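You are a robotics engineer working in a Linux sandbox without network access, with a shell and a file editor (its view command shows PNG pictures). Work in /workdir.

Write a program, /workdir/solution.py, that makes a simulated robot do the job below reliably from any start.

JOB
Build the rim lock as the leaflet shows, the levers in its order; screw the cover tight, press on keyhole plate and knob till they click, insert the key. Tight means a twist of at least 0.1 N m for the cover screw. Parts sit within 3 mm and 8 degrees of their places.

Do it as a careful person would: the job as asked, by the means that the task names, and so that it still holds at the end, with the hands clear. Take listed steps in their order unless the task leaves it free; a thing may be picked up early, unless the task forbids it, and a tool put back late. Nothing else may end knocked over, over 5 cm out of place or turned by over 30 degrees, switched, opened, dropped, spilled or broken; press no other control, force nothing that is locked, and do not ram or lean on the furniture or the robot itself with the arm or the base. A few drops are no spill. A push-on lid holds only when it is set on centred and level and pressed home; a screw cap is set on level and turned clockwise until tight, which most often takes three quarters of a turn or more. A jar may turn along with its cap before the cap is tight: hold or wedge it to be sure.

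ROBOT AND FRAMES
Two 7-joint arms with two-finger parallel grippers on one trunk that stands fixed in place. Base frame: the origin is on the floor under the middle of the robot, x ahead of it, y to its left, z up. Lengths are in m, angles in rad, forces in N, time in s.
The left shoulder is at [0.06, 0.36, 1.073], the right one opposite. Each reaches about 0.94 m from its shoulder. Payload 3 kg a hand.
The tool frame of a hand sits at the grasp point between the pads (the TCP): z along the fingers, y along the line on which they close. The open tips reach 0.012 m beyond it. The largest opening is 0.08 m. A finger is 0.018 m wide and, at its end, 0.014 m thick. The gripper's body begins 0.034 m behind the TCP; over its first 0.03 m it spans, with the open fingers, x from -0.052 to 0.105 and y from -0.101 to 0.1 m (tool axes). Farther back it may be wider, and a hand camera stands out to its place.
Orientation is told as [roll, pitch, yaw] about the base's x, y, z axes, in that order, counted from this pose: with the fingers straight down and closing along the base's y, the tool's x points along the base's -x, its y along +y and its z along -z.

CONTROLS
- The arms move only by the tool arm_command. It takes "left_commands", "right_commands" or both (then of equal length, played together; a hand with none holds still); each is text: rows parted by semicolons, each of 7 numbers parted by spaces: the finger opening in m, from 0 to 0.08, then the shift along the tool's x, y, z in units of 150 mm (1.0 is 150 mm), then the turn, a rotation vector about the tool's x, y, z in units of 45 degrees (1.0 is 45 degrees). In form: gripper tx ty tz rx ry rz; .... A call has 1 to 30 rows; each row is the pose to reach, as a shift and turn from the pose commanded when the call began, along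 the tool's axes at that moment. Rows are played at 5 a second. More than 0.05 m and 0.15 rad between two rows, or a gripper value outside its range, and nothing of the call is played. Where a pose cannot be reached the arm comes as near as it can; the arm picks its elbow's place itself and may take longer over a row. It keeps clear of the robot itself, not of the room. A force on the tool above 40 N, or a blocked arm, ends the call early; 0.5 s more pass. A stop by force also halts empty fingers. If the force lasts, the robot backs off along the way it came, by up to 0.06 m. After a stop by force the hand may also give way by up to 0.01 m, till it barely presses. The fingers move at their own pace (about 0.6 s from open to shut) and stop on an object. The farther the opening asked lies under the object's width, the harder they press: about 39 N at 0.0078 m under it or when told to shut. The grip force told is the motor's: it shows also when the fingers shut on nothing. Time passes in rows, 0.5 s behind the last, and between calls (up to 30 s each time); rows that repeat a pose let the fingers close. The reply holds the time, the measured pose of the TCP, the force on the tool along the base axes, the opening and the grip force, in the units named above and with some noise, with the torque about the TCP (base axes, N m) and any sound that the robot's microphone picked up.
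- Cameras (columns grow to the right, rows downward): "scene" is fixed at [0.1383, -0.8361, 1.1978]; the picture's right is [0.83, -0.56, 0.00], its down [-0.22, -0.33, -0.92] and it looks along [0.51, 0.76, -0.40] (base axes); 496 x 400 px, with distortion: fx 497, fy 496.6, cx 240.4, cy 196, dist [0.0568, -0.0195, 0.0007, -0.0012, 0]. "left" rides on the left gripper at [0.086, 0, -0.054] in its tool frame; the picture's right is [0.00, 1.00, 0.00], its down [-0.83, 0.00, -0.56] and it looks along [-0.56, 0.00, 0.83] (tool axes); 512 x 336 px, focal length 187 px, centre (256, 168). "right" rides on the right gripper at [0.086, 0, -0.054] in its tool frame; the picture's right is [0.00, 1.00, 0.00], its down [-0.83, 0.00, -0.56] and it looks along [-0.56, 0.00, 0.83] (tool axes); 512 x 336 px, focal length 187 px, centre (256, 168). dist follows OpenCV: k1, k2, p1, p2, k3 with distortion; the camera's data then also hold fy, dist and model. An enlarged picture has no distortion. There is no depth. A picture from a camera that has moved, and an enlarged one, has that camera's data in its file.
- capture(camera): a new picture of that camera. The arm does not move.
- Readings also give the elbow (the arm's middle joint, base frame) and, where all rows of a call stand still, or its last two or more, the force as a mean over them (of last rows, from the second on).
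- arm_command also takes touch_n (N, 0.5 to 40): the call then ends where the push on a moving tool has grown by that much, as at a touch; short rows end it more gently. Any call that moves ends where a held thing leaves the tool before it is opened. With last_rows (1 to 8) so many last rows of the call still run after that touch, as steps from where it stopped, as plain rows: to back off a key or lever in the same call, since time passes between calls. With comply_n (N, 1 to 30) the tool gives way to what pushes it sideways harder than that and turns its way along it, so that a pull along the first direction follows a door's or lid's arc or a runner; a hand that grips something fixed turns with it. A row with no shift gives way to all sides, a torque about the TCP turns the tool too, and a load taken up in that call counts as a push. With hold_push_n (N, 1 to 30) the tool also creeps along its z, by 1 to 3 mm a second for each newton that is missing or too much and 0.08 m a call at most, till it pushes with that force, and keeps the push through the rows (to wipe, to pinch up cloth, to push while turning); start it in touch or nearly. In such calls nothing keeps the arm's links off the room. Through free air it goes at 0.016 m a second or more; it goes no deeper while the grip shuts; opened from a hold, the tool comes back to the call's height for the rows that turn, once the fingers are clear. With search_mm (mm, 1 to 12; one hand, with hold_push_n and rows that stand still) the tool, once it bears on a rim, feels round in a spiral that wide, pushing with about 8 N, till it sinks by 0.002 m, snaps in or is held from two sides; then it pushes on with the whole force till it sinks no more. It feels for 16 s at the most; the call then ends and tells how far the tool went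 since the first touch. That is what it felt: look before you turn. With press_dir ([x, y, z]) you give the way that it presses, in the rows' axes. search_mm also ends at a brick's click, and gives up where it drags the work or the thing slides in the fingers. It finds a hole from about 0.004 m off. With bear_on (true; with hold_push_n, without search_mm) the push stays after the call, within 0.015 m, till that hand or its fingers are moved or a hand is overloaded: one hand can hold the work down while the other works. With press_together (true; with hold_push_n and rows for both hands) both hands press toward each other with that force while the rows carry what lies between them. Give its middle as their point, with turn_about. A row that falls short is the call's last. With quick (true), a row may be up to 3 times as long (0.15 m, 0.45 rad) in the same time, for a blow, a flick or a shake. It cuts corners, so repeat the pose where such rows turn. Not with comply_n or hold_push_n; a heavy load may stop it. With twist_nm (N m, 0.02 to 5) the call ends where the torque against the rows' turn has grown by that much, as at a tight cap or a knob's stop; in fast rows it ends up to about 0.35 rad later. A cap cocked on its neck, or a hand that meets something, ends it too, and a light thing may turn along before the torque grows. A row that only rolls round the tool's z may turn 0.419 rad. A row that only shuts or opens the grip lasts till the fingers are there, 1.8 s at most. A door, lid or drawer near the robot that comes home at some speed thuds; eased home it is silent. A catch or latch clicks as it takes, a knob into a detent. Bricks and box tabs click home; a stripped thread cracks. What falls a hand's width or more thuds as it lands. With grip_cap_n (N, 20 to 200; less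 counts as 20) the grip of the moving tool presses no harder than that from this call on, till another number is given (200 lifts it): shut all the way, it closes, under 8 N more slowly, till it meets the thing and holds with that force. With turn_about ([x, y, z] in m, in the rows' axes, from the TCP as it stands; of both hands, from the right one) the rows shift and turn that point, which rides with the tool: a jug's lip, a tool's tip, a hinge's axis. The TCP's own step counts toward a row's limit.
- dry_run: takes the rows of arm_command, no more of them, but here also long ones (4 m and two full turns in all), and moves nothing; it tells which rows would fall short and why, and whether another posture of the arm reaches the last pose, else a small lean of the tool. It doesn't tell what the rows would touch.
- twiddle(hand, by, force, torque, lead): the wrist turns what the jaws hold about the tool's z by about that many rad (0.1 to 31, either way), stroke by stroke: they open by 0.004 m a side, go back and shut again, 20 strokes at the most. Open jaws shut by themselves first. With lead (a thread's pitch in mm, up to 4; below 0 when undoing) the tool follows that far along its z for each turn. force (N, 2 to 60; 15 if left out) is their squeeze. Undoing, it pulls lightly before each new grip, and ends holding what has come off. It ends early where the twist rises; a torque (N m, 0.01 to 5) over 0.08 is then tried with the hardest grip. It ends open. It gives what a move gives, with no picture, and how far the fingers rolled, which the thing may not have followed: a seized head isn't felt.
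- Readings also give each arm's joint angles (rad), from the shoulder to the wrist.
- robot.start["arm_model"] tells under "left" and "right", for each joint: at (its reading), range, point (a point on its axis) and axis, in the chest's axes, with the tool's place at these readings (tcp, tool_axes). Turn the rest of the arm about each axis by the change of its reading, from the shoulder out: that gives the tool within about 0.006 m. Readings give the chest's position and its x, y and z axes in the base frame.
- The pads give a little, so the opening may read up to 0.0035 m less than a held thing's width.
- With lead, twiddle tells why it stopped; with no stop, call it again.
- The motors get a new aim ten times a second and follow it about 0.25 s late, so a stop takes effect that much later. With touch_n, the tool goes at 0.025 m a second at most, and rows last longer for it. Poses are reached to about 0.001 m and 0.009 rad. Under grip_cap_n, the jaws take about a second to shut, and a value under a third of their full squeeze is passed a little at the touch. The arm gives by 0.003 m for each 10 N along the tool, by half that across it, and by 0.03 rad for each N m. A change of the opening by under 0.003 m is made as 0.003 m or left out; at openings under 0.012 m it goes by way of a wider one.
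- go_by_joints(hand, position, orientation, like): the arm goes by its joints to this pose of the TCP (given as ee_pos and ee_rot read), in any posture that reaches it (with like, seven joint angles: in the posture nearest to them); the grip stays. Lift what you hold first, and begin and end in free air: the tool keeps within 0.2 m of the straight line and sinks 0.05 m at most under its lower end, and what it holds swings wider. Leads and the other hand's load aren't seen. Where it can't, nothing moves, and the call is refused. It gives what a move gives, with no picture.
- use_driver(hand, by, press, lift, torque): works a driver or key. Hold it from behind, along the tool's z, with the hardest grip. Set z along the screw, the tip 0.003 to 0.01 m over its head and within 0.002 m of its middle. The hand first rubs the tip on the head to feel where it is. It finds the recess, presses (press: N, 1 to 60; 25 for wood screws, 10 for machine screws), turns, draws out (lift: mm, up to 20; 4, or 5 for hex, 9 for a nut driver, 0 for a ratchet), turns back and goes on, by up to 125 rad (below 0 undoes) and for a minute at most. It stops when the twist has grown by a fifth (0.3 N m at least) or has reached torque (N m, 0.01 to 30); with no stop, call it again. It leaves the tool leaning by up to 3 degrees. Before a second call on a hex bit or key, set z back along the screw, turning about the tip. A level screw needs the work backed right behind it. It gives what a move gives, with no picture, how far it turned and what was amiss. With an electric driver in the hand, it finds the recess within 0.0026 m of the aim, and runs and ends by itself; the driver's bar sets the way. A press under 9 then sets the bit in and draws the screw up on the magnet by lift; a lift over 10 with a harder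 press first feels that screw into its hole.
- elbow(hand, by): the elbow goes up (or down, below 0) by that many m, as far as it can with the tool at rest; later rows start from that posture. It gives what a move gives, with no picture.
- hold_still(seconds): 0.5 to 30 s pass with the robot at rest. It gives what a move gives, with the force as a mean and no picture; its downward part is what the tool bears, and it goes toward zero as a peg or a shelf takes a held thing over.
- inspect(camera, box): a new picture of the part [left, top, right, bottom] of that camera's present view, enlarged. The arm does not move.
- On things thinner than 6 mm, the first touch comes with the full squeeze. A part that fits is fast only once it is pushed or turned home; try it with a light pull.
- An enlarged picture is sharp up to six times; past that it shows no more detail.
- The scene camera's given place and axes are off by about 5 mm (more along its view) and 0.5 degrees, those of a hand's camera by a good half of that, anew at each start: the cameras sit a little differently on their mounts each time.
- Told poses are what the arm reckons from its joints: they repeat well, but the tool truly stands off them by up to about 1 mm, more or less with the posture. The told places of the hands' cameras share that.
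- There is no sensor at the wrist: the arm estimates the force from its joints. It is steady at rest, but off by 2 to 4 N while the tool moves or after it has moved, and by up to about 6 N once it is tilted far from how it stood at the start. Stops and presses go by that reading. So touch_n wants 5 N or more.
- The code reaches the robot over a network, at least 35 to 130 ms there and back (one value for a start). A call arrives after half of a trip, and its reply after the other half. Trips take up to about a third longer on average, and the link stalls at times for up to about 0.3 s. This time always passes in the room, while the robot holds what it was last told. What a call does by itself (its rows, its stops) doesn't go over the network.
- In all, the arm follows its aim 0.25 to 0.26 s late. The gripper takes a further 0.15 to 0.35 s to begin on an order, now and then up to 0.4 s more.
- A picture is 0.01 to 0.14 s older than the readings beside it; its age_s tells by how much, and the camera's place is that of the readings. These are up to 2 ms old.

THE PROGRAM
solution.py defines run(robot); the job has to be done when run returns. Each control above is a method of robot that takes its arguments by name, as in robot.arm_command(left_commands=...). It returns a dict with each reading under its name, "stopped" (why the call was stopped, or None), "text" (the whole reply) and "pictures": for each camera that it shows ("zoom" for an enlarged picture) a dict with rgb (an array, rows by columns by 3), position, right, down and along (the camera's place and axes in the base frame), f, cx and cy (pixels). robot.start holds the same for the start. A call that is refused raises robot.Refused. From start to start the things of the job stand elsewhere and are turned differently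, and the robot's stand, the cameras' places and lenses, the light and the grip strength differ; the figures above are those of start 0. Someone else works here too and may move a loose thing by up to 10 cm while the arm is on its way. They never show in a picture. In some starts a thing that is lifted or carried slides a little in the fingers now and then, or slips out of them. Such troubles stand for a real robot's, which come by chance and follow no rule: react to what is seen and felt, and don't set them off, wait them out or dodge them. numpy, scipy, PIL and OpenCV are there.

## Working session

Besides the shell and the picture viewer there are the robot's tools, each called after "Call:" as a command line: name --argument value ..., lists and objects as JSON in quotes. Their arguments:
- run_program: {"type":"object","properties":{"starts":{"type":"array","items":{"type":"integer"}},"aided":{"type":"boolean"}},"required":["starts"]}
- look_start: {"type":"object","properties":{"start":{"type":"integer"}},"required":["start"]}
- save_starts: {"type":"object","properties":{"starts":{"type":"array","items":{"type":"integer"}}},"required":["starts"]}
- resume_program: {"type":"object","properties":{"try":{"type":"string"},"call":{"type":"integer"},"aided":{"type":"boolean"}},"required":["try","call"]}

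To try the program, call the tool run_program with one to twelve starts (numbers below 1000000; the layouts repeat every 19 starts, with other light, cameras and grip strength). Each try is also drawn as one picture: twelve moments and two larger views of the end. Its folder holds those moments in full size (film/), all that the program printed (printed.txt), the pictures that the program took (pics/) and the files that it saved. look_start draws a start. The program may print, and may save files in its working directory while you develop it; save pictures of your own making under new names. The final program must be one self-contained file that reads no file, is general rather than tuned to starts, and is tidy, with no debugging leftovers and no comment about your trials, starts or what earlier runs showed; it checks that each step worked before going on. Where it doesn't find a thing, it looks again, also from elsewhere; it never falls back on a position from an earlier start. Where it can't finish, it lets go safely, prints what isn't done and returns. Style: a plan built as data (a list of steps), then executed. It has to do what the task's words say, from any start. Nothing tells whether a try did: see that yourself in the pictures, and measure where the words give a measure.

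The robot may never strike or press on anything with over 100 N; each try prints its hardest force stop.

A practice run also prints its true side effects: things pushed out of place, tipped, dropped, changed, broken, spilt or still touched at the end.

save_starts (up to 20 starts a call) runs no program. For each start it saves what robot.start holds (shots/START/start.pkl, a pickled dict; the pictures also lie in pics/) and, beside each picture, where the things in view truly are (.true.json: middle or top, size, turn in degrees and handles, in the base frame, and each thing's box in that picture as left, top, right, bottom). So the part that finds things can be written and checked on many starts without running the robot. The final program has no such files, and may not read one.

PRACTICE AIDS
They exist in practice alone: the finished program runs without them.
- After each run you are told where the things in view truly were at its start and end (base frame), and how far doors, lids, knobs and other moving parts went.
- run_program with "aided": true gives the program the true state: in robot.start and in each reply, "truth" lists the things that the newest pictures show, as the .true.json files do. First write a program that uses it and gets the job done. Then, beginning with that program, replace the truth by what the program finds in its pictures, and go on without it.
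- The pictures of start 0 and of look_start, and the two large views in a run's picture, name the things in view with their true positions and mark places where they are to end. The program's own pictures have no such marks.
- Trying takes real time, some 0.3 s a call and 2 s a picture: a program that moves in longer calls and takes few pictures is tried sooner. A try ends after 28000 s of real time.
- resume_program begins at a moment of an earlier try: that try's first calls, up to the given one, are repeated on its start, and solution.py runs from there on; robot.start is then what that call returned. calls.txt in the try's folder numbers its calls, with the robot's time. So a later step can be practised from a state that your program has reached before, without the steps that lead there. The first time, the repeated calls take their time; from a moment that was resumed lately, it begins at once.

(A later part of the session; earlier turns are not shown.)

View /workdir/runs/045_start104/film.png

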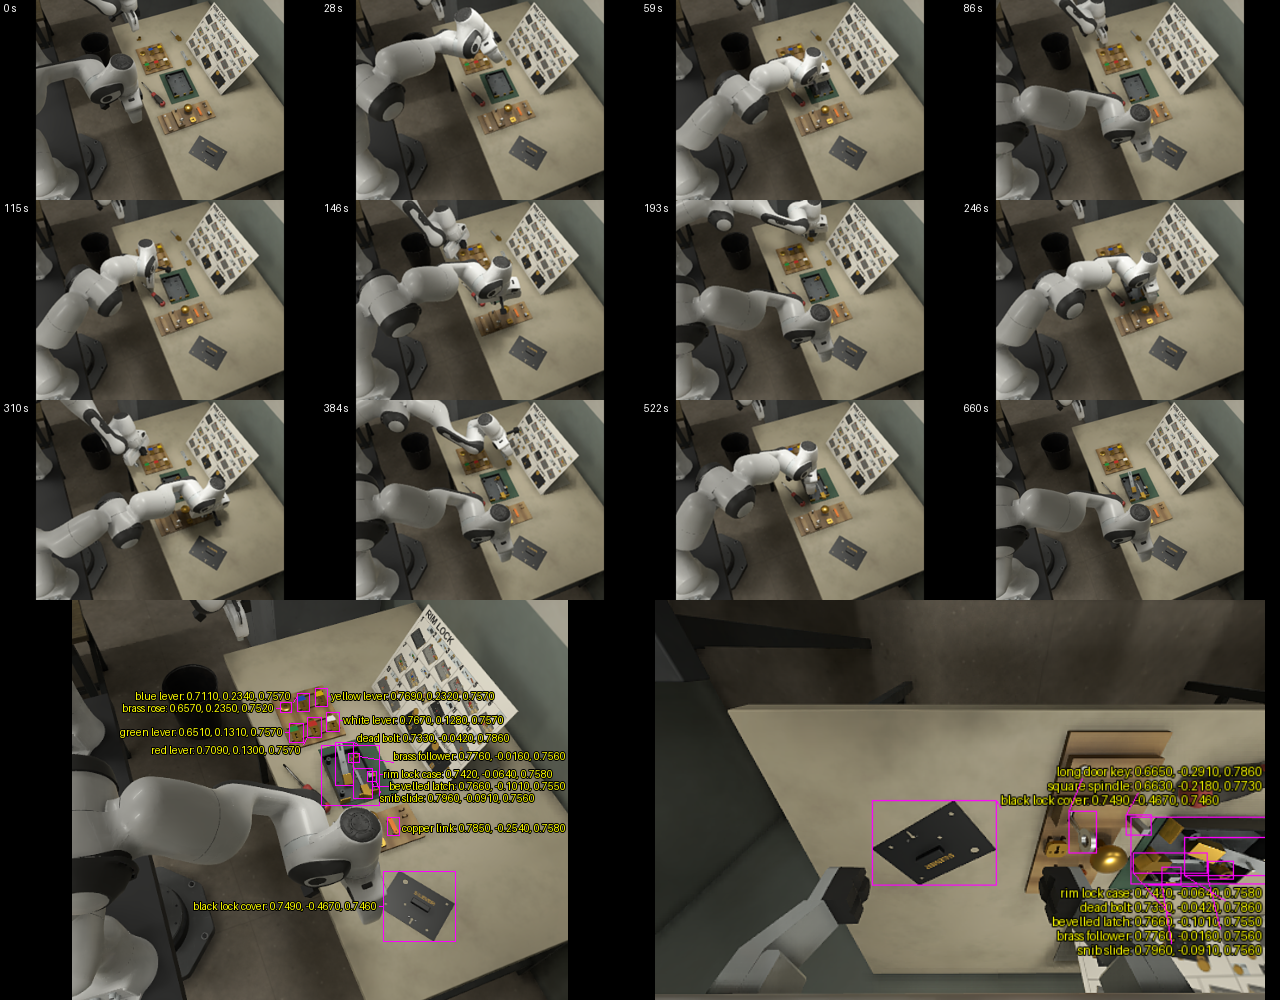

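```bash
cd /workdir; wc -l src/*.py; cat src/f_lookout.py
```

```text
   271 src/a_geometry.py
   370 src/b_models.py
   230 src/c_vision.py
   273 src/d_arm.py
   253 src/e_bench.py
   288 src/f_lookout.py
   738 src/g_locksmith.py
    58 src/h_plan.py
  2481 total
from e_bench import *

# ----------------------------------------------------------------------------
# Looking for things and measuring them
# ----------------------------------------------------------------------------

PAINTS = {"red": (1.0, 0.0, 0.0), "yellow": (1.0, 0.85, 0.0), "green": (0.0, 1.0, 0.2), "blue": (0.0, 0.25, 1.0)}
LEVERS = [f"{colour} lever" for colour in LEVER_COLOURS]
PAINTED = grid((6, 1), (7, 1)) + (16, 0, 3)


def colour_at(picture, points):
    pixels = picture.project(points)
    pixels = np.rint(pixels[picture.inside(pixels)]).astype(int)
    return np.median(picture.rgb[pixels[:, 1], pixels[:, 0]], axis=0) if len(pixels) else np.zeros(3)


def tint_of(colour):
    return (colour + 1) / (colour + 1).sum()


def name_paints(samples):
    """Which lever each of five colour samples shows, and whether that is clear."""
    samples = np.asarray(samples, float) + 1
    best = None
    for order in permutations(LEVER_COLOURS):
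        tints = np.log(samples / samples[order.index("white")])
        tints -= tints.mean(1, keepdims=True)
        matches = [unit(tint) @ unit(PAINTS[colour] - np.mean(PAINTS[colour]))
                   for tint, colour in zip(tints, order) if colour != "white"]
        if best is None or sum(matches) > sum(best[0]):
            best = matches, order
    return [f"{colour} lever" for colour in best[1]], min(best[0]) > 0.7


class Lookout:
    """Keeps the bench's poses true to what the hands' cameras see."""

    SIDES = {
        "left": ((570, 970, 0, 470),
                 {"tray": pose(), "bolt": pose(), "latch": pose(), "follower": pose(), "rose": shift(z=8)}),
        "right": ((570, 970, -580, 30),
                  {"case": shift(z=3), "rack": pose(), "cover": pose(), "screwdriver": DRIVER.rests()[1]}),
    }
    FOUND, SEEN, SPOTTED, CLEAR, SURE = 0.42, 0.4, 0.5, 0.6, 0.75

    def __init__(self, bench, arms):
        self.bench, self.arms, self.tints = bench, arms, {}

    def screen(self, pictures, arm, *without):
        """Tells the pictures what stands in their way."""
        hands = [body for other in self.arms for body in fingers_at(other.pose, other.width)]
        hands += [(PALM, other.pose) for other in self.arms if other is not arm]
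        for picture in pictures:
            picture.blockers = hands + self.bench.bodies("mat", "leaflet", *without)
        return pictures

    def overview(self, arm, area, zoom=3):
        region = at_height(rectangle(area[0] - 20, area[1] + 20, area[2] - 30, area[3] + 30), TABLE)
        return arm.panorama(region, zoom)

    def survey(self, arm):
        """Notes what is still unknown on this arm's side; tells whether nothing is missing now."""
        area, rests = self.SIDES[arm.side]
        picture = self.overview(arm, area)
        for name, rest in rests.items():
            if name not in self.bench.loose:
                fit = search(picture, KINDS[name], area, [TABLE], [rest])[0]
                if fit.score > self.FOUND:
                    self.bench.loose[name] = fit.pose
        wanted = list(rests)
        if "case" in self.bench.loose:
            self.bench.loose.setdefault("mat", lifted(self.bench.pose("case"), -3))
        if "rack" in rests and "rack" in self.bench.loose:
            for name, place in RACK_PLACES.items():
                self.bench.loose.setdefault(name, self.bench.pose("rack") @ place)
        if "tray" in rests:
            wanted += LEVERS
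            if LEVERS[0] not in self.bench.loose:
                self.find_levers(picture, area)
        return all(name in self.bench.loose for name in wanted)

    def find_levers(self, picture, area):
        places = []
        for fit in search(picture, LEVER, area, [TABLE + 16], count=14):
            middle = apply(fit.pose, LEVER.shape.middle)
            if fit.score > self.FOUND and all(
                    np.linalg.norm(middle - apply(other, LEVER.shape.middle)) > 25 for other in places):
                places.append(fit.pose)
        if len(places) >= len(LEVERS):
            samples = [colour_at(picture, apply(place, PAINTED)) for place in places[:len(LEVERS)]]
            names, clear = name_paints(samples)
            if clear:
                self.bench.loose.update(zip(names, places))
                self.tints.update(zip(names, map(tint_of, samples)))

    def read_leaflet(self, arm):
        """The levers in the leaflet's order, from the icons of its five lever panels; None if unclear."""
        shape, sheet = KINDS["leaflet"].shape, flat(945, -80, TABLE + 8.4)
        picture = arm.panorama(apply(sheet, shape.corners * (1, 1.7, 1.1)), 3)
        guesses = best_guesses([picture], shape, [sheet @ turn("z", yaw) for yaw in np.arange(-16, 17, 1.5)],
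                               grid((80, 4), (200, 4)), 3, 6)
        fit = best_fit([picture], shape, guesses, [10, 10, 1, 0.3, 0.3, 5], reaches=(6, 4, 3, 2, 1.5, 1.5))
        paints = [apply(fit.pose @ LEANING, grid((1, 0.25), (1, 0.25)) + icon) for icon in LEVER_ICONS]
        if fit.share < 0.7 or not picture.unblocked(np.vstack(paints), 3).all():
            return None
        self.bench.loose["leaflet"] = fit.pose
        names, clear = name_paints([colour_at(picture, paint) for paint in paints])
        return names if clear else None

    def is_itself(self, pictures, name, place):
        """Tells a lever from the others by its paint, which has to show."""
        if name not in LEVERS:
            return True
        paint = apply(place, PAINTED)
        picture = max(pictures, key=lambda picture: picture.unblocked(paint).sum())
        paint = paint[picture.unblocked(paint)]
        tints = np.array([tint_of(colour_at(picture, paint)), *(self.tints[lever] for lever in LEVERS)])
        tints -= self.tints["white lever"]
        hues = tints / (np.linalg.norm(tints, axis=1, keepdims=True) + 0.22)
        return len(paint) > 10 and name == LEVERS[np.linalg.norm(hues[1:] - hues[0], axis=1).argmin()]

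    def is_upside_down(self, pictures, name, place):
        """Tells a lever's faces apart by its notch and its toe; the rest of its outline is the same."""
        upper, lower = (refine(pictures, LEVER.shape, guess, [1, 1, 0.5, 0.5, 0.5, 1], (0.8, 0.5, 0.35, 0.3)).share
                        for guess in (place, place @ OTHER_FACE))
        return name in LEVERS and lower > upper + 0.02

    def at_rest(self, name, fit, way=(0, 0, 1)):
        """The fit set down along the way into its place in the rack, or on what is under it, if that is near."""
        if name in RACK_PLACES:
            miss = (self.bench.pose("rack") @ RACK_PLACES[name] - fit.pose)[:3, 3]
            if np.linalg.norm(miss) < 8 and tilt_of(fit.pose) < 8:
                return Fit(pose(miss[2] * np.divide(way, way[2])) @ fit.pose, fit.share, fit.count)
        place = self.bench.ground_of(name).settled(self.bench.kind(name).shape, fit.pose, way)
        return fit if place is None else Fit(place, fit.share, fit.count)

    def spot(self, pictures, name, area, likely=()):
        """The poses in which two views of an area show a thing, the clearest first.

        It may be in one of the `likely` poses, or anywhere else, also on other things or on its side.
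        """
        kind, ground = self.bench.kind(name), self.bench.ground_of(name)
        shape, heights = kind.shape, TABLE + np.array((2, 14, 28) if kind.grips else (2,))
        twins = [self.bench.pose(other) for other in (*self.bench.loose, *self.bench.built)
                 if other != name and KINDS[other] is kind and (other in self.bench.loose or name not in LEVERS)]

        def may_be_it(place):
            return self.is_itself(pictures, name, place) and all(apart(place, twin) > 6 for twin in twins)

        starts = []
        for picture in pictures:
            picture.blockers = picture.blockers[:2]
            for rough in search(picture, kind, area, heights, kind.rests(), count=12 + 5 * len(twins)):
                sight = picture.camera[:3, 3] - apply(rough.pose, shape.middle)
                rises = TABLE + np.arange(-3, 40, 1.5) - shape.bottom(rough.pose)
                starts.append((rough.pose, np.outer(rises / sight[2], sight), False))
        starts += [(place, grid((3, 1), (3, 1), (3, 1)), True) for place in likely]
        self.hide_behind_others(pictures, name)
        fits = [(self.fit_among(pictures, shape, [start], shifts), is_likely) for start, shifts, is_likely in starts]
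        for fit, _ in sorted((row for row in fits if may_be_it(row[0].pose)), key=lambda row: -row[0].score)[:4]:
            fits.append((self.leaning(pictures, shape, fit), False))
        ranked, least = [], self.SPOTTED - 0.14 * bool(self.bench.load_of(name))
        for fit, is_likely in fits:
            place = fit.pose if is_likely else ground.settled(shape, fit.pose)
            if place is not None and fit.share > least and may_be_it(fit.pose):
                ranked.append((fit.score + 0.05 * is_likely, place))
        places = []
        for _, place in sorted(ranked, key=lambda row: -row[0]):
            if all(np.abs(apply(place, shape.corners) - apply(other, shape.corners)).max() > 5 for other in places):
                places.append(place)
        return places

    def leaning(self, pictures, shape, fit):
        """The fit, tilted further for as long as that suits the pictures better."""
        for _ in range(3):
            if fit.share > self.SURE:
                break
            askew = [swung(fit.pose, shape.middle, (0, x, y)) for x, y, _ in grid((24, 6), (24, 6))]
            fit, before = self.fit_among(pictures, shape, askew, grid((6, 2), (6, 2), (10, 2))), fit
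            if fit.score < before.score + 0.02:
                return max(fit, before, key=lambda either: either.score)
        return fit

    def fit_among(self, pictures, shape, places, shifts):
        return best_fit(pictures, shape, best_guesses(pictures, shape, places, shifts, 1.5, 1), [5, 5, 5, 4, 4, 5],
                        reaches=(3, 2, 1.5, 1, 0.7, 0.6), frame=pose(shape.middle))

    def hide_behind_others(self, pictures, name):
        for picture in pictures:
            picture.blockers = picture.blockers[:2] + self.bench.bodies("mat", "leaflet", name,
                                                                        *self.bench.load_of(name))

    def confirm(self, pictures, name, guess):
        """Fits a thing to close pictures from several sides; what rides on it has moved along."""
        self.hide_behind_others(pictures, name)
        change = guess @ inverse(self.bench.pose(name))
        for picture in pictures:
            picture.blockers += [(KINDS[part].shape, change @ self.bench.pose(part))
                                 for part in self.bench.load_of(name) if part != "cover"]
        return self.at_rest(name, self.follow(pictures, self.bench.kind(name), guess, [3, 3, 3, 5, 5, 5], 4, 6, 4))

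    def follow(self, pictures, kind, guess, doubt, reach, swing, rise=0.0, tilts=0, prior=None):
        """Fits a thing near its guessed pose.

        It may be off by `reach` mm aside, `rise` mm in height, `swing` degrees of yaw and `tilts` steps of tilt.
        """
        if not kind.shows_yaw and tilt_of(guess) < 30:
            swing, doubt = 0, [*doubt[:5], 0.01]
        slack = float(np.clip(reach / 8, 0.5, 1.5))
        step = np.degrees(2 * slack / kind.shape.radius)
        places = [swung(guess, kind.shape.middle, angles)
                  for angles in grid((swing, step), (tilts, 1), (tilts, 1)) * (1, *2 * [min(2 * step, 12)])]
        shifts = grid((reach, slack), (reach, slack), (rise, slack))
        guesses = best_guesses(pictures, kind.shape, places, shifts, slack, 2 + tilts)
        frame = pose(kind.shape.middle) @ level_frame(guess)
        return best_fit(pictures, kind.shape, [guess, *guesses], doubt, favour=0.03 + kind.vague, frame=frame,
                        prior=prior)

    def check(self, arm, name):
        """Measures a loose thing anew from close by."""
        guess, kind = self.bench.pose(name), self.bench.kind(name)
        picture = arm.look(apply(guess, kind.shape.corners), 8)
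        pictures = self.screen([picture], arm, name)
        fit = self.follow(pictures, kind, guess, [3, 3, 0.6, 0.4, 0.4, 4], 6, 6)
        if fit.share < self.SURE:
            askew = self.follow(pictures, kind, guess, [3, 3, 3, 6, 6, 4], 12, 12, 9, 2)
            if askew.share > max(fit.share + 0.12 + kind.vague, self.SPOTTED):
                sight = picture.camera[:3, 3] - apply(askew.pose, kind.shape.middle)
                fit = self.at_rest(name, askew, sight)
        if fit.share < self.SEEN or not self.is_itself(pictures, name, fit.pose):
            raise Setback(f"the {name} is not where it was", name)
        if self.bench.carrier_of(name) == "rack" and name in RACK_PLACES:
            rack = self.bench.pose("rack")
            if apart(fit.pose, rack @ RACK_PLACES[name]) < 8:
                self.bench.put("rack", pose((fit.pose - rack @ RACK_PLACES[name])[:3, 3]) @ rack)
        self.bench.put(name, fit.pose)

    def view_lock(self, arms, points):
        """Each arm's picture of these points; the first arm tells where the lock is, the others follow it."""
        kind, views = self.bench.kind("case"), []
        for arm in arms:
            guess = self.bench.pose("case")
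            pair = [arm.look(apply(guess, kind.shape.corners)), arm.look(points, 6)]
            self.screen(pair, arm, "case", *(["cover"] if kind is CLOSED_CASE else []))
            fit = self.follow(pair, kind, guess, [3, 3, 1.5, 0.5, 0.5, 3], 9 if views else 5, 3)
            if fit.share > self.SEEN:
                if not views:
                    self.bench.put("case", fit.pose)
                pair[1].camera = self.bench.pose("case") @ inverse(fit.pose) @ pair[1].camera
                views.append((arm, pair[1]))
            elif not views:
                raise Setback("the lock is not where it was", "case")
        return views

    def screened(self, views, name):
        return [self.screen([picture], arm, name)[0] for arm, picture in views]

    def in_hand(self, views, name, tool, grasp):
        """Fits a held part, which may have slid or swung between the pads, or been gripped askew."""
        kind, pictures, best = KINDS[name], self.screened(views, name), None
        spin = 0.01 if not kind.shows_yaw else 4 if grasp.grip.round else 0.7
        step = np.degrees(1.6 / kind.shape.radius)
        for slide, swing, cock in ((6, 3 * step, 0), (12, 30, 0), (6, 15, 24)):
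            places = [tool @ turn("yxz", angles) @ inverse(grasp.tool) for angles in grid((swing, step), (cock, 8))]
            slides = grid((slide, 0.75), (cock / 8, 1), (slide, 0.75)) @ tool[:3, :3].T
            guesses = [tool @ inverse(grasp.tool), *best_guesses(pictures, kind.shape, places, slides, 0.75, 2)]
            fit = best_fit(pictures, kind.shape, guesses, [1.5, 0.4 + cock / 24, 1.5, 0.5 + cock / 8, 2, spin],
                           favour=0.06 + kind.vague, frame=grasp.tool)
            if best is None or fit.share > best.share + 0.1 + kind.vague:
                best = fit
            if best.share > self.CLEAR:
                break
        return best

    def driver_in_hand(self, views, tool, grasp, swing):
        """Fits the held screwdriver, which may have swung by so many degrees; its far end shifts much with that."""
        pictures, guess = self.screened(views, "screwdriver"), tool @ inverse(grasp.tool)
        places = [tool @ turn("y", angle) @ inverse(grasp.tool) for angle, _, _ in grid((swing, 2))]
        guesses = best_guesses(pictures, DRIVER.shape, places, grid((10, 1), (10, 1), (10, 1)), 1.0, 3)
        return best_fit(pictures, DRIVER.shape, [guess, *guesses], [2, 1, 2, 1.5, 4, 1.5], favour=0.03,
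                        frame=grasp.tool, prior=guess)

    def in_lock(self, views, name, guess, play, rise=0.0):
        """Fits a part in the lock; it may stand about `play` mm off the guess, and lean a little."""
        doubt = [1.5, 1.5, play, 2 * play, 2 * play, 3 * play]
        return self.follow(self.screened(views, name), KINDS[name], guess, doubt, 2 + play, 3 * play, rise, int(play),
                           None if rise else guess)
```

```bash
cd /workdir; cat src/g_locksmith.py
```

```text
from f_lookout import *

# ----------------------------------------------------------------------------
# The skills
# ----------------------------------------------------------------------------


@dataclass
class Seat:
    """Where a part belongs in the case.

    It has to be lined up from `entry` mm above, and is home when it bears less than `slack` mm
    above. `mates` are points of fitted parts, as (name, point), that it follows. A part that
    would hide the case is held `aside` by that many mm for the cameras. One that might stay on
    the rim of its hole unnoticed is given a `wiggle`. Its middle may show `play` mm off.
    """
    pose: np.ndarray
    entry: float
    slack: float = 3.0
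    mates: tuple = ()
    aside: float = 0.0
    snaps: bool = False
    wiggle: bool = False
    play: float = 2.7


class Locksmith:
    """The left hand brings the parts from its side and watches; the right one builds."""

    CRUISE = TABLE + 110
    COMFORT, MOST_SLIDE = 780.0, 44.0
    FAR_POINTS = {"rack": (-26, 44, 0), "case": (26, 54, 0)}
    NUDGES = [(0, 0, 0), (0, 0, 0), (1, 0, 0), (0, 1, 0), (-1, 0, 0), (0, -1, 0)]
    SPINS = 9 * [(0, 0, 9)]
    PRESS, TIGHT, PITCH = 32.0, 0.25, 1.25
    OFFERED, HANDY = shift(635, 20, TABLE + 60) @ turn("x", 50), shift(615, 40, TABLE) @ DRIVER.rests()[1]
    MEETING = shift(590, 0, TABLE + 170)
    HOLDS = {"left": (shift(z=117) @ turn("x", -105) @ turn("z", -90) @ DOWN @ shift(z=-3.5), 25),
             "right": (shift(z=176) @ DOWN, 32)}

    def __init__(self, robot):
        self.robot, self.bench = robot, Bench()
        self.left, self.right = Arm(robot, "left"), Arm(robot, "right")
        self.lookout = Lookout(self.bench, (self.left, self.right))
        self.seats, self.homes, self.lever_order, self.clicked = {}, {}, None, set()
        self.holder = self.held = self.grasp = None
        self.stops, self.upside_down = 0, {}

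    def attempt(self, step):
        """Does a step, going at it afresh after each setback; tells whether it is done."""
        missing, self.stops = None, 0
        for count in range(step.tries):
            try:
                self.make_room()
                if missing:
                    self.find(missing, count)
                step.skill(self, *step.arguments)
                return True
            except (Setback, self.robot.Refused) as setback:
                print(f"{step.label}: {setback}")
                missing = getattr(setback, "missing", None)
        return False

    def stand_back(self):
        """Puts down what is held and takes both hands clear of the work."""
        for action in (self.make_room, self.put_back, lambda: self.held and self.let_go(8),
                       lambda: self.park(self.left), lambda: self.park(self.right)):
            try:
                action()
            except (Setback, self.robot.Refused) as setback:
                print(f"while standing back: {setback}")

    # -- getting about

    def other(self, arm):
        return self.left if arm is self.right else self.right

    def carry(self, arm, *targets, **options):
        """Moves an arm; a part that it holds goes along."""
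        done = arm.move(*targets, **options)
        self.note_hold()
        return done

    def note_hold(self):
        """Notes where the held part is, or about where it has fallen."""
        if not self.held:
            return
        name, arm, grasp = self.held, self.holder, self.grasp
        place = arm.pose @ inverse(grasp.tool)
        if arm.width > 1.5 and "left the tool" not in arm.text:
            self.bench.loose[name] = place
            return
        self.holder = self.held = None
        fall = Relief(self.bench.bodies(name), 0.5).clearance(apply(place, KINDS[name].shape.points))
        self.bench.loose[name] = next((end for end in (grasp.source, grasp.target) if apart(end, place) < 8),
                                      lifted(place, -fall))
        near = apart(grasp.target, place) < 8
        raise Setback(f"the {name} slipped out of the {arm.side} hand", None if near else name)

    def travel(self, arm, goal, opening=None, via=()):
        """Goes to the goal over all that is in the way, and feels its way down among the things.

        A part is carried no higher than needed. The fingers take the opening before they come down.
        """
        points = np.vstack([finger_points(arm.width)[::6], PALM_SKIN[::3]])
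        start, height, without = arm.aim, max(arm.aim[2, 3], goal[2, 3]), []
        if arm is self.holder:
            points = np.vstack([points, apply(inverse(self.grasp.tool), KINDS[self.held].shape.points[::3])])
            without = [self.held]
        elif apart(start, goal) > 40:
            height = max(height, self.CRUISE)
        relief = Relief(self.bench.bodies(*without), 8.0)
        ends = [lifted(end, height - end[2, 3]) for end in (start, *via, goal)]
        path = [ends[0], *chain(*(arm.way(*leg, 6.0, 3.0) for leg in zip(ends, ends[1:])))]
        rise = max(0.0, 9 + 15 * min(self.stops, 3) - min(relief.clearance(apply(tool, points)) for tool in path))
        first, *between, last = (arm.within_reach(lifted(end, rise)) for end in ends)
        over = lifted(goal, np.clip(self.CRUISE - goal[2, 3], 0, last[2, 3] - goal[2, 3]))
        free = self.carry(arm, first, first, *between, last, last, over)
        arm.take_bearings()
        if free and opening is not None:
            arm.set_opening(opening)
        if free and over[2, 3] > goal[2, 3] + 0.1:
            free = self.carry(arm, goal, step=5, touch_n=12)
        if not free:
            self.stops += 1
            raise Setback(f"the {arm.side} arm was stopped on its way")

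    def park(self, arm):
        if np.abs(arm.aim - arm.parking).max() > 3:
            self.travel(arm, arm.parking)

    def make_room(self):
        """Parks an arm that was in the other one's way, or that has come to the end of a joint."""
        for arm in (self.right, self.left):
            trouble, arm.text = arm.text, ""
            if "other arm" in trouble:
                self.park(self.other(arm))
            elif "at its end" in trouble:
                arm.unwind()
                self.note_hold()

    def give_way(self, arm, place, distance):
        if apart(arm.aim, place) < distance:
            self.park(arm)

    def watch(self, place):
        """Puts the left camera where it sees this place from the side, under the right hand."""
        goal = flat(*place[:2, 3], 850, -50) @ shift(x=-240 - 30 * min(self.stops, 2)) @ turn("y", -20) @ DOWN
        if np.abs(self.left.aim - goal).max() > 15:
            self.travel(self.left, goal)
        self.left.set_opening(80)

    # -- finding things

    def take_stock(self):
        for arm in (self.left, self.right):
            arm.opening = arm.WIDEST
            arm.move(lifted(arm.aim, max(0, 1040 - arm.aim[2, 3])), flat(680, 235 * arm.sign, 1040) @ DOWN)
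        for arm in (self.left, self.right):
            viewpoints = [flat(x, y * arm.sign, z, yaw * arm.sign) @ DOWN for x, y, z, yaw in
                          ((680, 235, 1040, 0), (700, 300, 1000, -35), (720, 200, 1060, 25), (620, 260, 960, 0))]
            if not any(arm.move(viewpoint) and arm.calibrate() for viewpoint in viewpoints):
                raise Setback(f"the {arm.side} camera does not show its fingers clearly")
            if not any(arm.move(viewpoint) and self.lookout.survey(arm) for viewpoint in viewpoints):
                raise Setback(f"not all parts were found on the {arm.side}")

    def read_leaflet(self):
        arm = self.right
        self.left.move(flat(620, 330, 1000) @ DOWN)
        for x, y, z, pitch in ((720, -70, 1090, 30), (740, 0, 1060, 40), (740, -180, 1040, 40)):
            arm.move(flat(x, y, z) @ turn("y", -pitch) @ DOWN)
            self.lever_order = self.lookout.read_leaflet(arm)
            if self.lever_order:
                return
        raise Setback("the leaflet could not be read")

    def circle(self, arm, point, height, back, swings):
        """Takes the arm to viewpoints round a point, one after the other."""
        heading = np.degrees(np.arctan2(*(point - arm.shoulder)[1::-1]))
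        for swing in swings:
            viewpoint = flat(*point[:2], height, heading + swing) @ shift(x=-back) @ DOWN
            self.travel(arm, arm.within_reach(viewpoint), 80)
            yield

    def find(self, name, count):
        """Searches round a thing's last known place from two sides; the higher the count, the wider."""
        self.put_back()
        shape, last = KINDS[name].shape, self.bench.pose(name)
        middle = apply(last, shape.middle)
        arm = self.left if middle[1] > 60 else self.right
        self.park(self.other(arm))
        reach = 100 + 20 * count + 0.7 * shape.radius
        area = (max(middle[0] - reach, 540), min(middle[0] + reach, 990), middle[1] - reach, middle[1] + reach)
        swings = (45, -15) if count % 2 else (-45, 15)
        pictures = [self.lookout.overview(arm, area)
                    for _ in self.circle(arm, middle, TABLE + 70 + reach, reach - 70, swings)]
        carrier = self.bench.carrier_of(name)
        for place in self.lookout.spot(pictures, carrier, area)[:1] if carrier else ():
            self.bench.put(carrier, place)
            if apart(last, self.bench.pose(name)) > 5:
                return
        fits = []
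        for place in self.lookout.spot(pictures, name, area, self.likely_places(name))[:3]:
            pictures = [arm.look(apply(place, shape.corners), 8)
                        for _ in self.circle(arm, apply(place, shape.middle), self.CRUISE, 10, (-35, 35))]
            fit = self.lookout.confirm(pictures, name, place)
            if self.lookout.is_itself(pictures, name, fit.pose):
                fits.append((fit, pictures))
                if fit.score > self.lookout.CLEAR:
                    break
        best, pictures = max(fits, key=lambda row: row[0].score, default=(None, None))
        if best is None or best.share < self.lookout.SEEN:
            raise Setback(f"the {name} was not found", name)
        self.bench.put(name, best.pose)
        self.upside_down[name] = self.lookout.is_upside_down(pictures, name, best.pose)

    def likely_places(self, name):
        """Where a part is if it has dropped back into the rack or into its seat."""
        places = [self.bench.pose("rack") @ RACK_PLACES[name]] if name in RACK_PLACES else []
        return places + ([self.target_of(name)] if name in self.seats else [])

    # -- taking and leaving things

    def approach(self, arm, name, choose):
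        """Comes over a thing and looks at it; gives a grasp for where it lies now, with the hand turned as it is."""
        grasp = choose()
        for _ in range(3):
            if grasp is None:
                raise Setback(f"no way to take the {name}", name)
            tool = grasp.source @ grasp.tool
            over = lifted(tool, np.clip(68 + (tool - tool @ MOUNT)[2, 3], 30, 70))
            self.travel(arm, over, max(grasp.opening, 30))
            self.lookout.check(arm, name)
            kept, grasp = replace(grasp, source=KINDS[name].nearest(self.bench.pose(name), grasp.source)), choose()
            if grasp and grasp.is_under(over):
                return grasp
            if kept.is_under(over) and Planner(self.bench, name).has_room(
                    arm, kept.source @ kept.tool, [kept.opening], Planner.TIGHT):
                return kept
        raise Setback(f"the {name} does not lie still")

    def take(self, arm, name, choose):
        grasp = self.approach(arm, name, choose)
        tool = grasp.source @ grasp.tool
        arm.opening = grasp.opening
        if arm.move(lifted(tool, 30), lifted(tool, 14)):
            arm.lower(arm.pose[2, 3] - tool[2, 3] + grasp.grip.sink)
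        if arm.pose[2, 3] > tool[2, 3] + max(2, 0.35 * (grasp.grip.level - grasp.grip.tips)):
            arm.move(lifted(tool, 30))
            raise Setback(f"the fingers met something on their way to the {name}", name)
        if not arm.grip(grasp.grip.width):
            arm.set_opening(grasp.opening)
            arm.move(lifted(tool, 30))
            raise Setback(f"the fingers did not shut on the {name}", name)
        self.holder, self.held, self.grasp = arm, name, grasp
        self.homes.setdefault(name, grasp.source)
        grasp.target = grasp.source if grasp.target is None else grasp.target
        grasp.tool = inverse(grasp.source) @ lifted(tool, arm.pose[2, 3] - tool[2, 3])

    def let_go(self, gap):
        """Takes the push off the held part, opens by the gap and rises."""
        arm = self.holder
        self.note_hold()
        self.holder = self.held = None
        if np.linalg.norm((arm.pose - arm.aim)[:3, 3]) > 1.5:
            arm.play([pose(arm.pose[:3, 3], arm.aim[:3, :3])])
        arm.set_opening(arm.width + gap)
        arm.move(lifted(arm.aim, 30), step=8)

    def lay_down(self, place, gap):
        arm, name, tool = self.holder, self.held, place @ self.grasp.tool
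        self.travel(arm, lifted(tool, 8))
        arm.lower(8.5)
        if arm.pose[2, 3] > tool[2, 3] + 6.5:
            self.carry(arm, lifted(arm.aim, 10))
            raise Setback(f"the {name} met something as it was laid down")
        self.let_go(gap)
        self.bench.loose[name] = place

    def put_back(self):
        """Leaves the held part on the bare table if it stands there, else where it was taken."""
        if not self.held:
            return
        if self.held == "screwdriver":
            return self.lay_driver_down()
        arm, grasp, planner = self.holder, self.grasp, Planner(self.bench, self.held)
        self.park(self.other(arm))
        place = None
        if planner.kind.stands and planner.suits(grasp, lifted(pose(), 0.5)):
            place = planner.free_place(pose(), (arm, grasp))
        self.lay_down(grasp.source if place is None else place, grasp.opening - grasp.grip.width)

    def take_over(self, place, hold, width):
        """The free hand, which stands before the held thing, takes it; the other one draws back."""
        name, giver, taker = self.held, self.holder, self.other(self.holder)
        taker.move(place @ hold @ shift(z=-45))
        taken = taker.move(place @ hold, step=5, touch_n=8) and taker.grip(width)
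        if taken:
            self.holder, self.grasp.tool = taker, inverse(place) @ taker.pose
            self.upside_down[name] = False
        free = self.other(self.holder)
        free.set_opening(50)
        free.move(free.aim @ shift(z=-70), step=15)
        giver.read(self.robot.hold_still(seconds=0.5))
        self.note_hold()
        if not taken:
            raise Setback(f"the {taker.side} hand did not get the {name}")

    def turn_over(self, name):
        """Rights a lever: one hand holds it out on edge, the other takes it from behind and lays it down."""
        def choose(arm):
            grasps = Planner(self.bench, name).grasps(arm, self.bench.pose(name), None, LEVER.spares[:2])
< truncated lines 313-437 >
...mate in {mate for mate, _ in self.seats[name].mates}:
                seen = self.lookout.in_lock(views, mate, self.bench.pose(mate), 0.3)
                if seen.share > self.lookout.SEEN:
                    self.note_built(mate, seen.pose)
            goal, points = self.hover_for(name), apply(fit.pose, corners)
            if np.linalg.norm(apply(goal @ inverse(arm.pose), points) - points, axis=1).max() < 4:
                return
            self.carry(arm, goal)

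    def insert(self, name):
        """Lowers the held part into its seat; where it bears too early, looks and tries again."""
        arm, seat = self.right, self.seats[name]
        self.give_way(self.left, self.target_of(name), 210)
        self.bring_over(self.hover_for(name))
        self.watch(self.target_of(name))
        hides_yaw = KINDS[name].period and not KINDS[name].shows_yaw
        for x, y, spin in self.NUDGES + (self.SPINS if hides_yaw else []):
            self.grasp.tool = turn("z", spin) @ self.grasp.tool
            self.line_up(name)
            home = shift(x, y) @ self.aim_for(name)
            if apart(arm.aim, home) > 8:
                self.carry(arm, lifted(home, seat.entry + 4), step=15)
            arm.settle(lifted(home, seat.entry + 1), 0.25)
            arm.lower(seat.entry + 3)
            if seat.wiggle:
                arm.wiggle()
            self.note_hold()
            if arm.pose[2, 3] < home[2, 3] + seat.slack:
                return
            above = lifted(arm.aim, home[2, 3] + seat.entry + 4 - arm.aim[2, 3])
            self.carry(arm, above, above, self.hover_for(name), step=8)
            if not Planner(self.bench, name).has_room(arm, home, [arm.width], Planner.BRUSHING):
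                break
        self.put_back()
        raise Setback(f"the {name} did not go into its place")

    def look_at(self, place, points):
        """Both hands' views of these points at a place in the lock."""
        arm = self.right
        if np.linalg.norm((arm.aim - place)[:3, 3]) > 125:
            self.give_way(self.left, place, 210)
            self.travel(arm, flat(*place[:2, 3], TABLE + 120) @ DOWN)
        self.watch(place)
        return self.lookout.view_lock((arm, self.left), points)

    def sits(self, name):
        """Measures a part that should be in its seat, and notes where it is."""
        kind, place = KINDS[name], self.bench.pose(name)
        self.bench.built[name] = self.seats[name].pose
        try:
            views = self.look_at(place, apply(place, kind.shape.corners))
        finally:
            del self.bench.built[name]
        seat = kind.nearest(self.bench.pose("case") @ self.seats[name].pose, place)
        fit = self.lookout.in_lock(views, name, seat, 1.0)
        if fit.share < self.lookout.SEEN or not self.lookout.is_itself([views[0][1]], name, fit.pose):
            raise Setback(f"the {name} does not show in its place", name)
        middle = pose(kind.shape.middle)
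        error = to_vector(inverse(kind.nearest(seat, fit.pose) @ middle) @ fit.pose @ middle)
        self.bench.loose[name] = fit.pose
        return np.linalg.norm(error[:3]) < self.seats[name].play and np.degrees(np.linalg.norm(error[3:])) < 7

    def seated_tool(self, name):
        """The tool's pose with the held part exactly in its seat, whatever its mates do."""
        seat = self.bench.pose("case") @ self.seats[name].pose
        return KINDS[name].nearest(seat, self.bench.pose(name)) @ self.grasp.tool

    def straighten(self, name):
        """Shifts a part that has clicked home to the middle of its play, without lifting it."""
        arm = self.right
        self.take(arm, name, lambda: next(Planner(self.bench, name).grasps(arm, self.bench.pose(name), None), None))
        arm.move(shift(*(self.seated_tool(name) - arm.pose)[:2, 3]) @ arm.aim, step=1)

    def fit(self, name, seat):
        """Puts a part into the case, unless it has fallen into its seat by itself."""
        self.seats[name], arm = seat, self.right
        if self.upside_down.get(name):
            self.turn_over(name)
        if self.held != name or self.holder is not arm:
            self.put_back()
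        if not self.held:
            if np.linalg.norm((self.bench.pose(name) - self.target_of(name))[:3, 3]) < 8 and self.sits(name):
                return self.note_built(name, self.bench.pose(name))
            (self.straighten if name in self.clicked else self.fetch)(name)
        if name not in self.clicked:
            clicks = arm.clicks
            self.insert(name)
            if seat.snaps and arm.clicks == clicks:
                arm.press(self.seated_tool(name), self.PRESS)
            if seat.snaps and arm.clicks > clicks:
                self.clicked.add(name)
        self.let_go(Planner.RELEASE)
        if not self.sits(name):
            raise Setback(f"the {name} does not sit right")
        self.note_built(name, self.bench.pose(name))

    def fit_lever(self, level, seat):
        self.fit(self.lever_order[level], seat)

    def stand_over(self, name, tips):
        """The handiest upright pose of the right hand over a fitted part, its tips at this height in the case."""
        place = self.bench.pose("case") @ shift(*self.bench.built[name][:2, 3], tips + TIP_REACH)
        tools = [place @ turn("z", yaw) @ DOWN for yaw in range(0, 360, 15)]
        relief = Relief(self.bench.bodies(name), 1.5)
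        roomy = [tool for tool in tools if relief.clearance(apply(tool, finger_points(19))) > 0.2]
        return min(roomy or tools, key=self.right.strain)

    def press_home(self, name):
        """Presses on a part with shut fingers till it clicks, unless it has done so already."""
        if name in self.clicked:
            return
        arm, clicks = self.right, self.right.clicks
        top = self.bench.built[name][2, 3] + KINDS[name].height()
        self.travel(arm, self.stand_over(name, top + 30), 30)
        self.lookout.view_lock([arm], apply(self.bench.pose(name), KINDS[name].shape.corners))
        over = self.stand_over(name, top + 12)
        self.travel(arm, over, 0)
        arm.lower(14)
        arm.press(over, self.PRESS)
        arm.move(lifted(arm.aim, 30), step=8)
        if arm.clicks == clicks:
            raise Setback(f"the {name} did not click")
        self.clicked.add(name)

    # -- driving screws

    def see_driver(self, views, swing):
        fit = self.lookout.driver_in_hand(views, self.holder.pose, self.grasp, swing)
        if fit.share < self.lookout.SEEN:
            raise Setback("the screwdriver does not show in the hand")
        self.grasp.tool = inverse(fit.pose) @ self.holder.pose
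        self.note_hold()
        return fit.pose

    def pass_driver(self):
        """Hands the screwdriver to the other hand in the air."""
        giver, taker, grasp = self.holder, self.other(self.holder), self.grasp
        hold, width = self.HOLDS[taker.side]
        self.give_way(taker, self.OFFERED @ hold, 200)
        offered = DRIVER.nearest(self.OFFERED, self.OFFERED @ self.HOLDS[giver.side][0] @ inverse(grasp.tool))
        self.travel(giver, offered @ grasp.tool)
        self.travel(taker, self.OFFERED @ hold @ shift(z=-55), width + 16)
        views = [(arm, arm.look(apply(offered, DRIVER.shape.corners), 10)) for arm in (giver, taker)]
        self.take_over(DRIVER.nearest(self.see_driver(views, 14), self.OFFERED), hold, width)

    def wields_driver(self):
        return self.held == "screwdriver" and self.grasp.tool[2, 2] < -0.9

    def room_near(self, place):
        """The nearest pose to this one in which the screwdriver lies free, with room for the left hand."""
        planner, hold = Planner(self.bench, "screwdriver"), self.HOLDS["left"][0]
        places = (pose(move) @ place for move in sorted(grid((32, 8), (16, 8)), key=np.linalg.norm))
        return next((near for near in places
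                     if planner.lies_free(near) and planner.has_room(self.left, near @ hold, [37], Planner.ROOMY)),
                    place)

    def move_driver(self, place):
        """Lays the screwdriver in or near this place, with either hand."""
        place = self.room_near(place)
        for arm in (self.left, self.right):
            def choose():
                return next(Planner(self.bench, "screwdriver").grasps(arm, self.bench.pose("screwdriver"), place), None)

            if choose():
                self.park(self.other(arm))
                self.take(arm, "screwdriver", choose)
                return self.lay_down(place, 8)
        raise Setback("no way to take the screwdriver", "screwdriver")

    def take_driver(self):
        """Gets the screwdriver into the right hand from behind; the left one picks it up by its neck for that."""
        def choose():
            grasps = Planner(self.bench, "screwdriver").grasps(self.left, self.bench.pose("screwdriver"), None)
            return next((grasp for grasp in grasps if grasp.grip.width == self.HOLDS["left"][1]
                         and grasp.tool[2, 0] < 0 and 0.2 < grasp.tool[2, 2] < 0.5), None)

        self.put_back()
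        grasp = choose()
        if grasp is None or grasp.opening < grasp.grip.width + 7:
            self.move_driver(self.HANDY)
        self.park(self.right)
        self.take(self.left, "screwdriver", choose)
        self.pass_driver()

    def lay_driver_down(self):
        """Lays the screwdriver near its own place if the hand reaches that, with the hand above it."""
        if self.wields_driver():
            self.pass_driver()
        arm, tool = self.holder, self.grasp.tool
        self.park(self.other(arm))
        for wanted in (self.homes["screwdriver"], self.HANDY, self.grasp.source):
            near = self.room_near(wanted)
            place = min((near @ turn("z", roll) for roll in range(360)), key=lambda rolled: (rolled @ tool)[2, 2])
            if arm.reaches(lifted(place @ tool, 60)):
                break
        self.lay_down(place, 8)
        self.bench.loose["screwdriver"] = near

    def return_driver(self):
        """Lays the screwdriver back where it was first taken, and looks whether it lies there."""
        def strays():
            misses = apply(self.bench.pose("screwdriver") - home, [(0, 0, 0), (0, 0, DRIVER.height())])
            return np.linalg.norm(misses, axis=1).max() > 42

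        home = self.homes["screwdriver"]
        self.put_back()
        if strays():
            self.move_driver(home)
        self.park(self.right)
        self.travel(self.left, self.left.within_reach(
            lifted(self.bench.pose("screwdriver") @ self.HOLDS["left"][0], 70)), 50)
        self.lookout.check(self.left, "screwdriver")
        if strays():
            raise Setback("the screwdriver does not lie in its place")

    def head_gap(self, name):
        """How far a screw's head is known to stand above the cover."""
        return self.bench.built[name][2, 3] + 11 - LID

    def head_of(self, name):
        return apply(self.bench.pose(name), (0, 0, SCREW.height()))

    def over_head(self, name, height, yaw=0.0):
        """The pose of the right hand that stands the screwdriver upright, its tip so high over a screw's head."""
        tool = self.grasp.tool
        return pose(self.head_of(name)) @ flat(0, 0, height, yaw - yaw_of(upright(tool) @ DOWN)) @ tool

    def measure_screw(self, name, views):
        """Notes how high a screw stands; it can only have gone down."""
        case, seat = self.bench.pose("case"), self.bench.built[name]
        span = max(self.head_gap(name), 0) / 2 + 0.9
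        fit = self.lookout.in_lock(views, name, case @ shift(*seat[:2, 3], LID - 12 + span), 0.9, span)
        if fit.share < self.lookout.SEEN:
            self.bench.loose[name] = case @ self.bench.built.pop(name)
            raise Setback(f"the {name} does not show in its place", name)
        self.bench.built[name] = shift(*seat[:2, 3], (inverse(case) @ fit.pose)[2, 3])

    def turns_left(self, name):
        return max(self.head_gap(name), 0) / self.PITCH + 1

    def run_in(self, name):
        """Turns a screw down with the fingers, which feel for the cover first and stay just above it."""
        if name not in self.bench.built:
            self.fit(name, self.seats[name])
        arm, tool = self.right, self.stand_over(name, LID)
        self.give_way(self.left, tool, 350)
        self.travel(arm, lifted(tool, 14), 19)
        arm.lower(17, 5)
        cover = arm.pose[2, 3] - tool[2, 3]
        if cover < 2.5:
            arm.settle(lifted(tool, cover + 1.0), 0.4, 3)
            arm.screw(SCREW.grips[0].width, self.turns_left(name))
        arm.move(lifted(arm.aim, 30), step=8)
        place = self.bench.pose(name)
        self.measure_screw(name, self.look_at(place, apply(place, SCREW.shape.corners)))

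    def view_screw(self, name):
        """Measures the screwdriver's tip from over a screw, and the screw too."""
        arm, place = self.right, self.bench.pose(name)
        self.give_way(self.left, place, 170)
        self.travel(arm, self.over_head(name, 16))
        self.watch(place)
        views = self.lookout.view_lock((arm, self.left), apply(place, lathe(0, 0, [(10, 8), (10, 55)])))
        self.see_driver(views, 0)
        self.measure_screw(name, views)

    def drive_by_sight(self, name):
        """Drives a screw half a turn at a time; tells whether the twist has stopped the hand twice running."""
        arm, head, depth = self.right, self.head_of(name), 7 + max(self.head_gap(name), 0)
        over = self.over_head(name, 3, 110 - arm.roll(self.over_head(name, 3)))
        for _ in range(int(2 * self.turns_left(name)) + 1):
            self.carry(arm, lifted(over, 5), step=8)
            arm.settle(over, 0.4, 3)
            arm.lower(depth, 6)
            firm = arm.is_held_up(head, 180, 6, self.TIGHT) and arm.is_held_up(head, 30, 3, self.TIGHT)
            self.carry(arm, lifted(arm.aim, depth + 5), step=8)
            if firm:
                return True
        return False

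    def drive_by_feel(self, name):
        arm = self.right
        self.carry(arm, self.over_head(name, 9), step=8)
        arm.settle(self.over_head(name, 6), 0.4, 3)
        firm = arm.drive(self.turns_left(name) + 1, self.TIGHT)
        firm = firm and apart(arm.pose @ inverse(self.grasp.tool), self.bench.pose(name)) < 3
        self.carry(arm, lifted(arm.aim, 20), step=8)
        return firm

    def tighten(self, name):
        """Drives a screw till it stands the twist, then looks whether its head is on the cover."""
        if name not in self.bench.built:
            self.run_in(name)
        if not self.wields_driver():
            self.take_driver()
        self.view_screw(name)
        for drive in (self.drive_by_sight, self.drive_by_feel):
            firm = drive(name)
            self.view_screw(name)
            if firm and self.head_gap(name) < 0.9:
                return
        raise Setback(f"the {name} is not tight yet")
```

```bash
cd /workdir; for s in 104 105 106; do echo == $s; cat runs/045_start$s/printed.txt | cut -c1-200; done
```

```text
== 104
fit the bolt: the bolt slipped out of the right hand
fit the bolt: the bolt does not show in its place
fit the bolt: the bolt was not found
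fit the bolt: the bolt was not found
fit the bolt: the bolt was not found
fit the bolt: the bolt was not found
fit the bolt: the bolt was not found
fit the bolt: the bolt was not found
Not done: fit the bolt; fit the link; fit lever 1; fit lever 2; fit lever 3; fit lever 4; fit lever 5; fit the cover; fit the first screw; fit the second screw; run the first screw in; run the second 
== 105
fit the rose: the rose slipped out of the right hand
fit the rose: the rose was not found
fit the rose: the rose is not where it was
fit the rose: the rose was not found
fit the rose: the rose is not where it was
fit the rose: the rose was not found
fit the rose: the rose was not found
fit the rose: the rose was not found
Not done: fit the rose; fit the key; fit the knob; press the knob till it clicks
== 106
fit lever 5: the white lever is not where it was
fit lever 5: the white lever is not where it was
fit lever 5: the white lever is not where it was
fit lever 5: the white lever is not where it was
fit lever 5: the white lever is not where it was
fit lever 5: the white lever is not where it was
fit lever 5: the white lever lay upside down and has been turned over
fit lever 5: the white lever is not where it was
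Not done: fit lever 5; fit the cover; fit the first screw; fit the second screw; run the first screw in; run the second screw in; tighten the first screw; tighten the second screw; put the screwdriver
```

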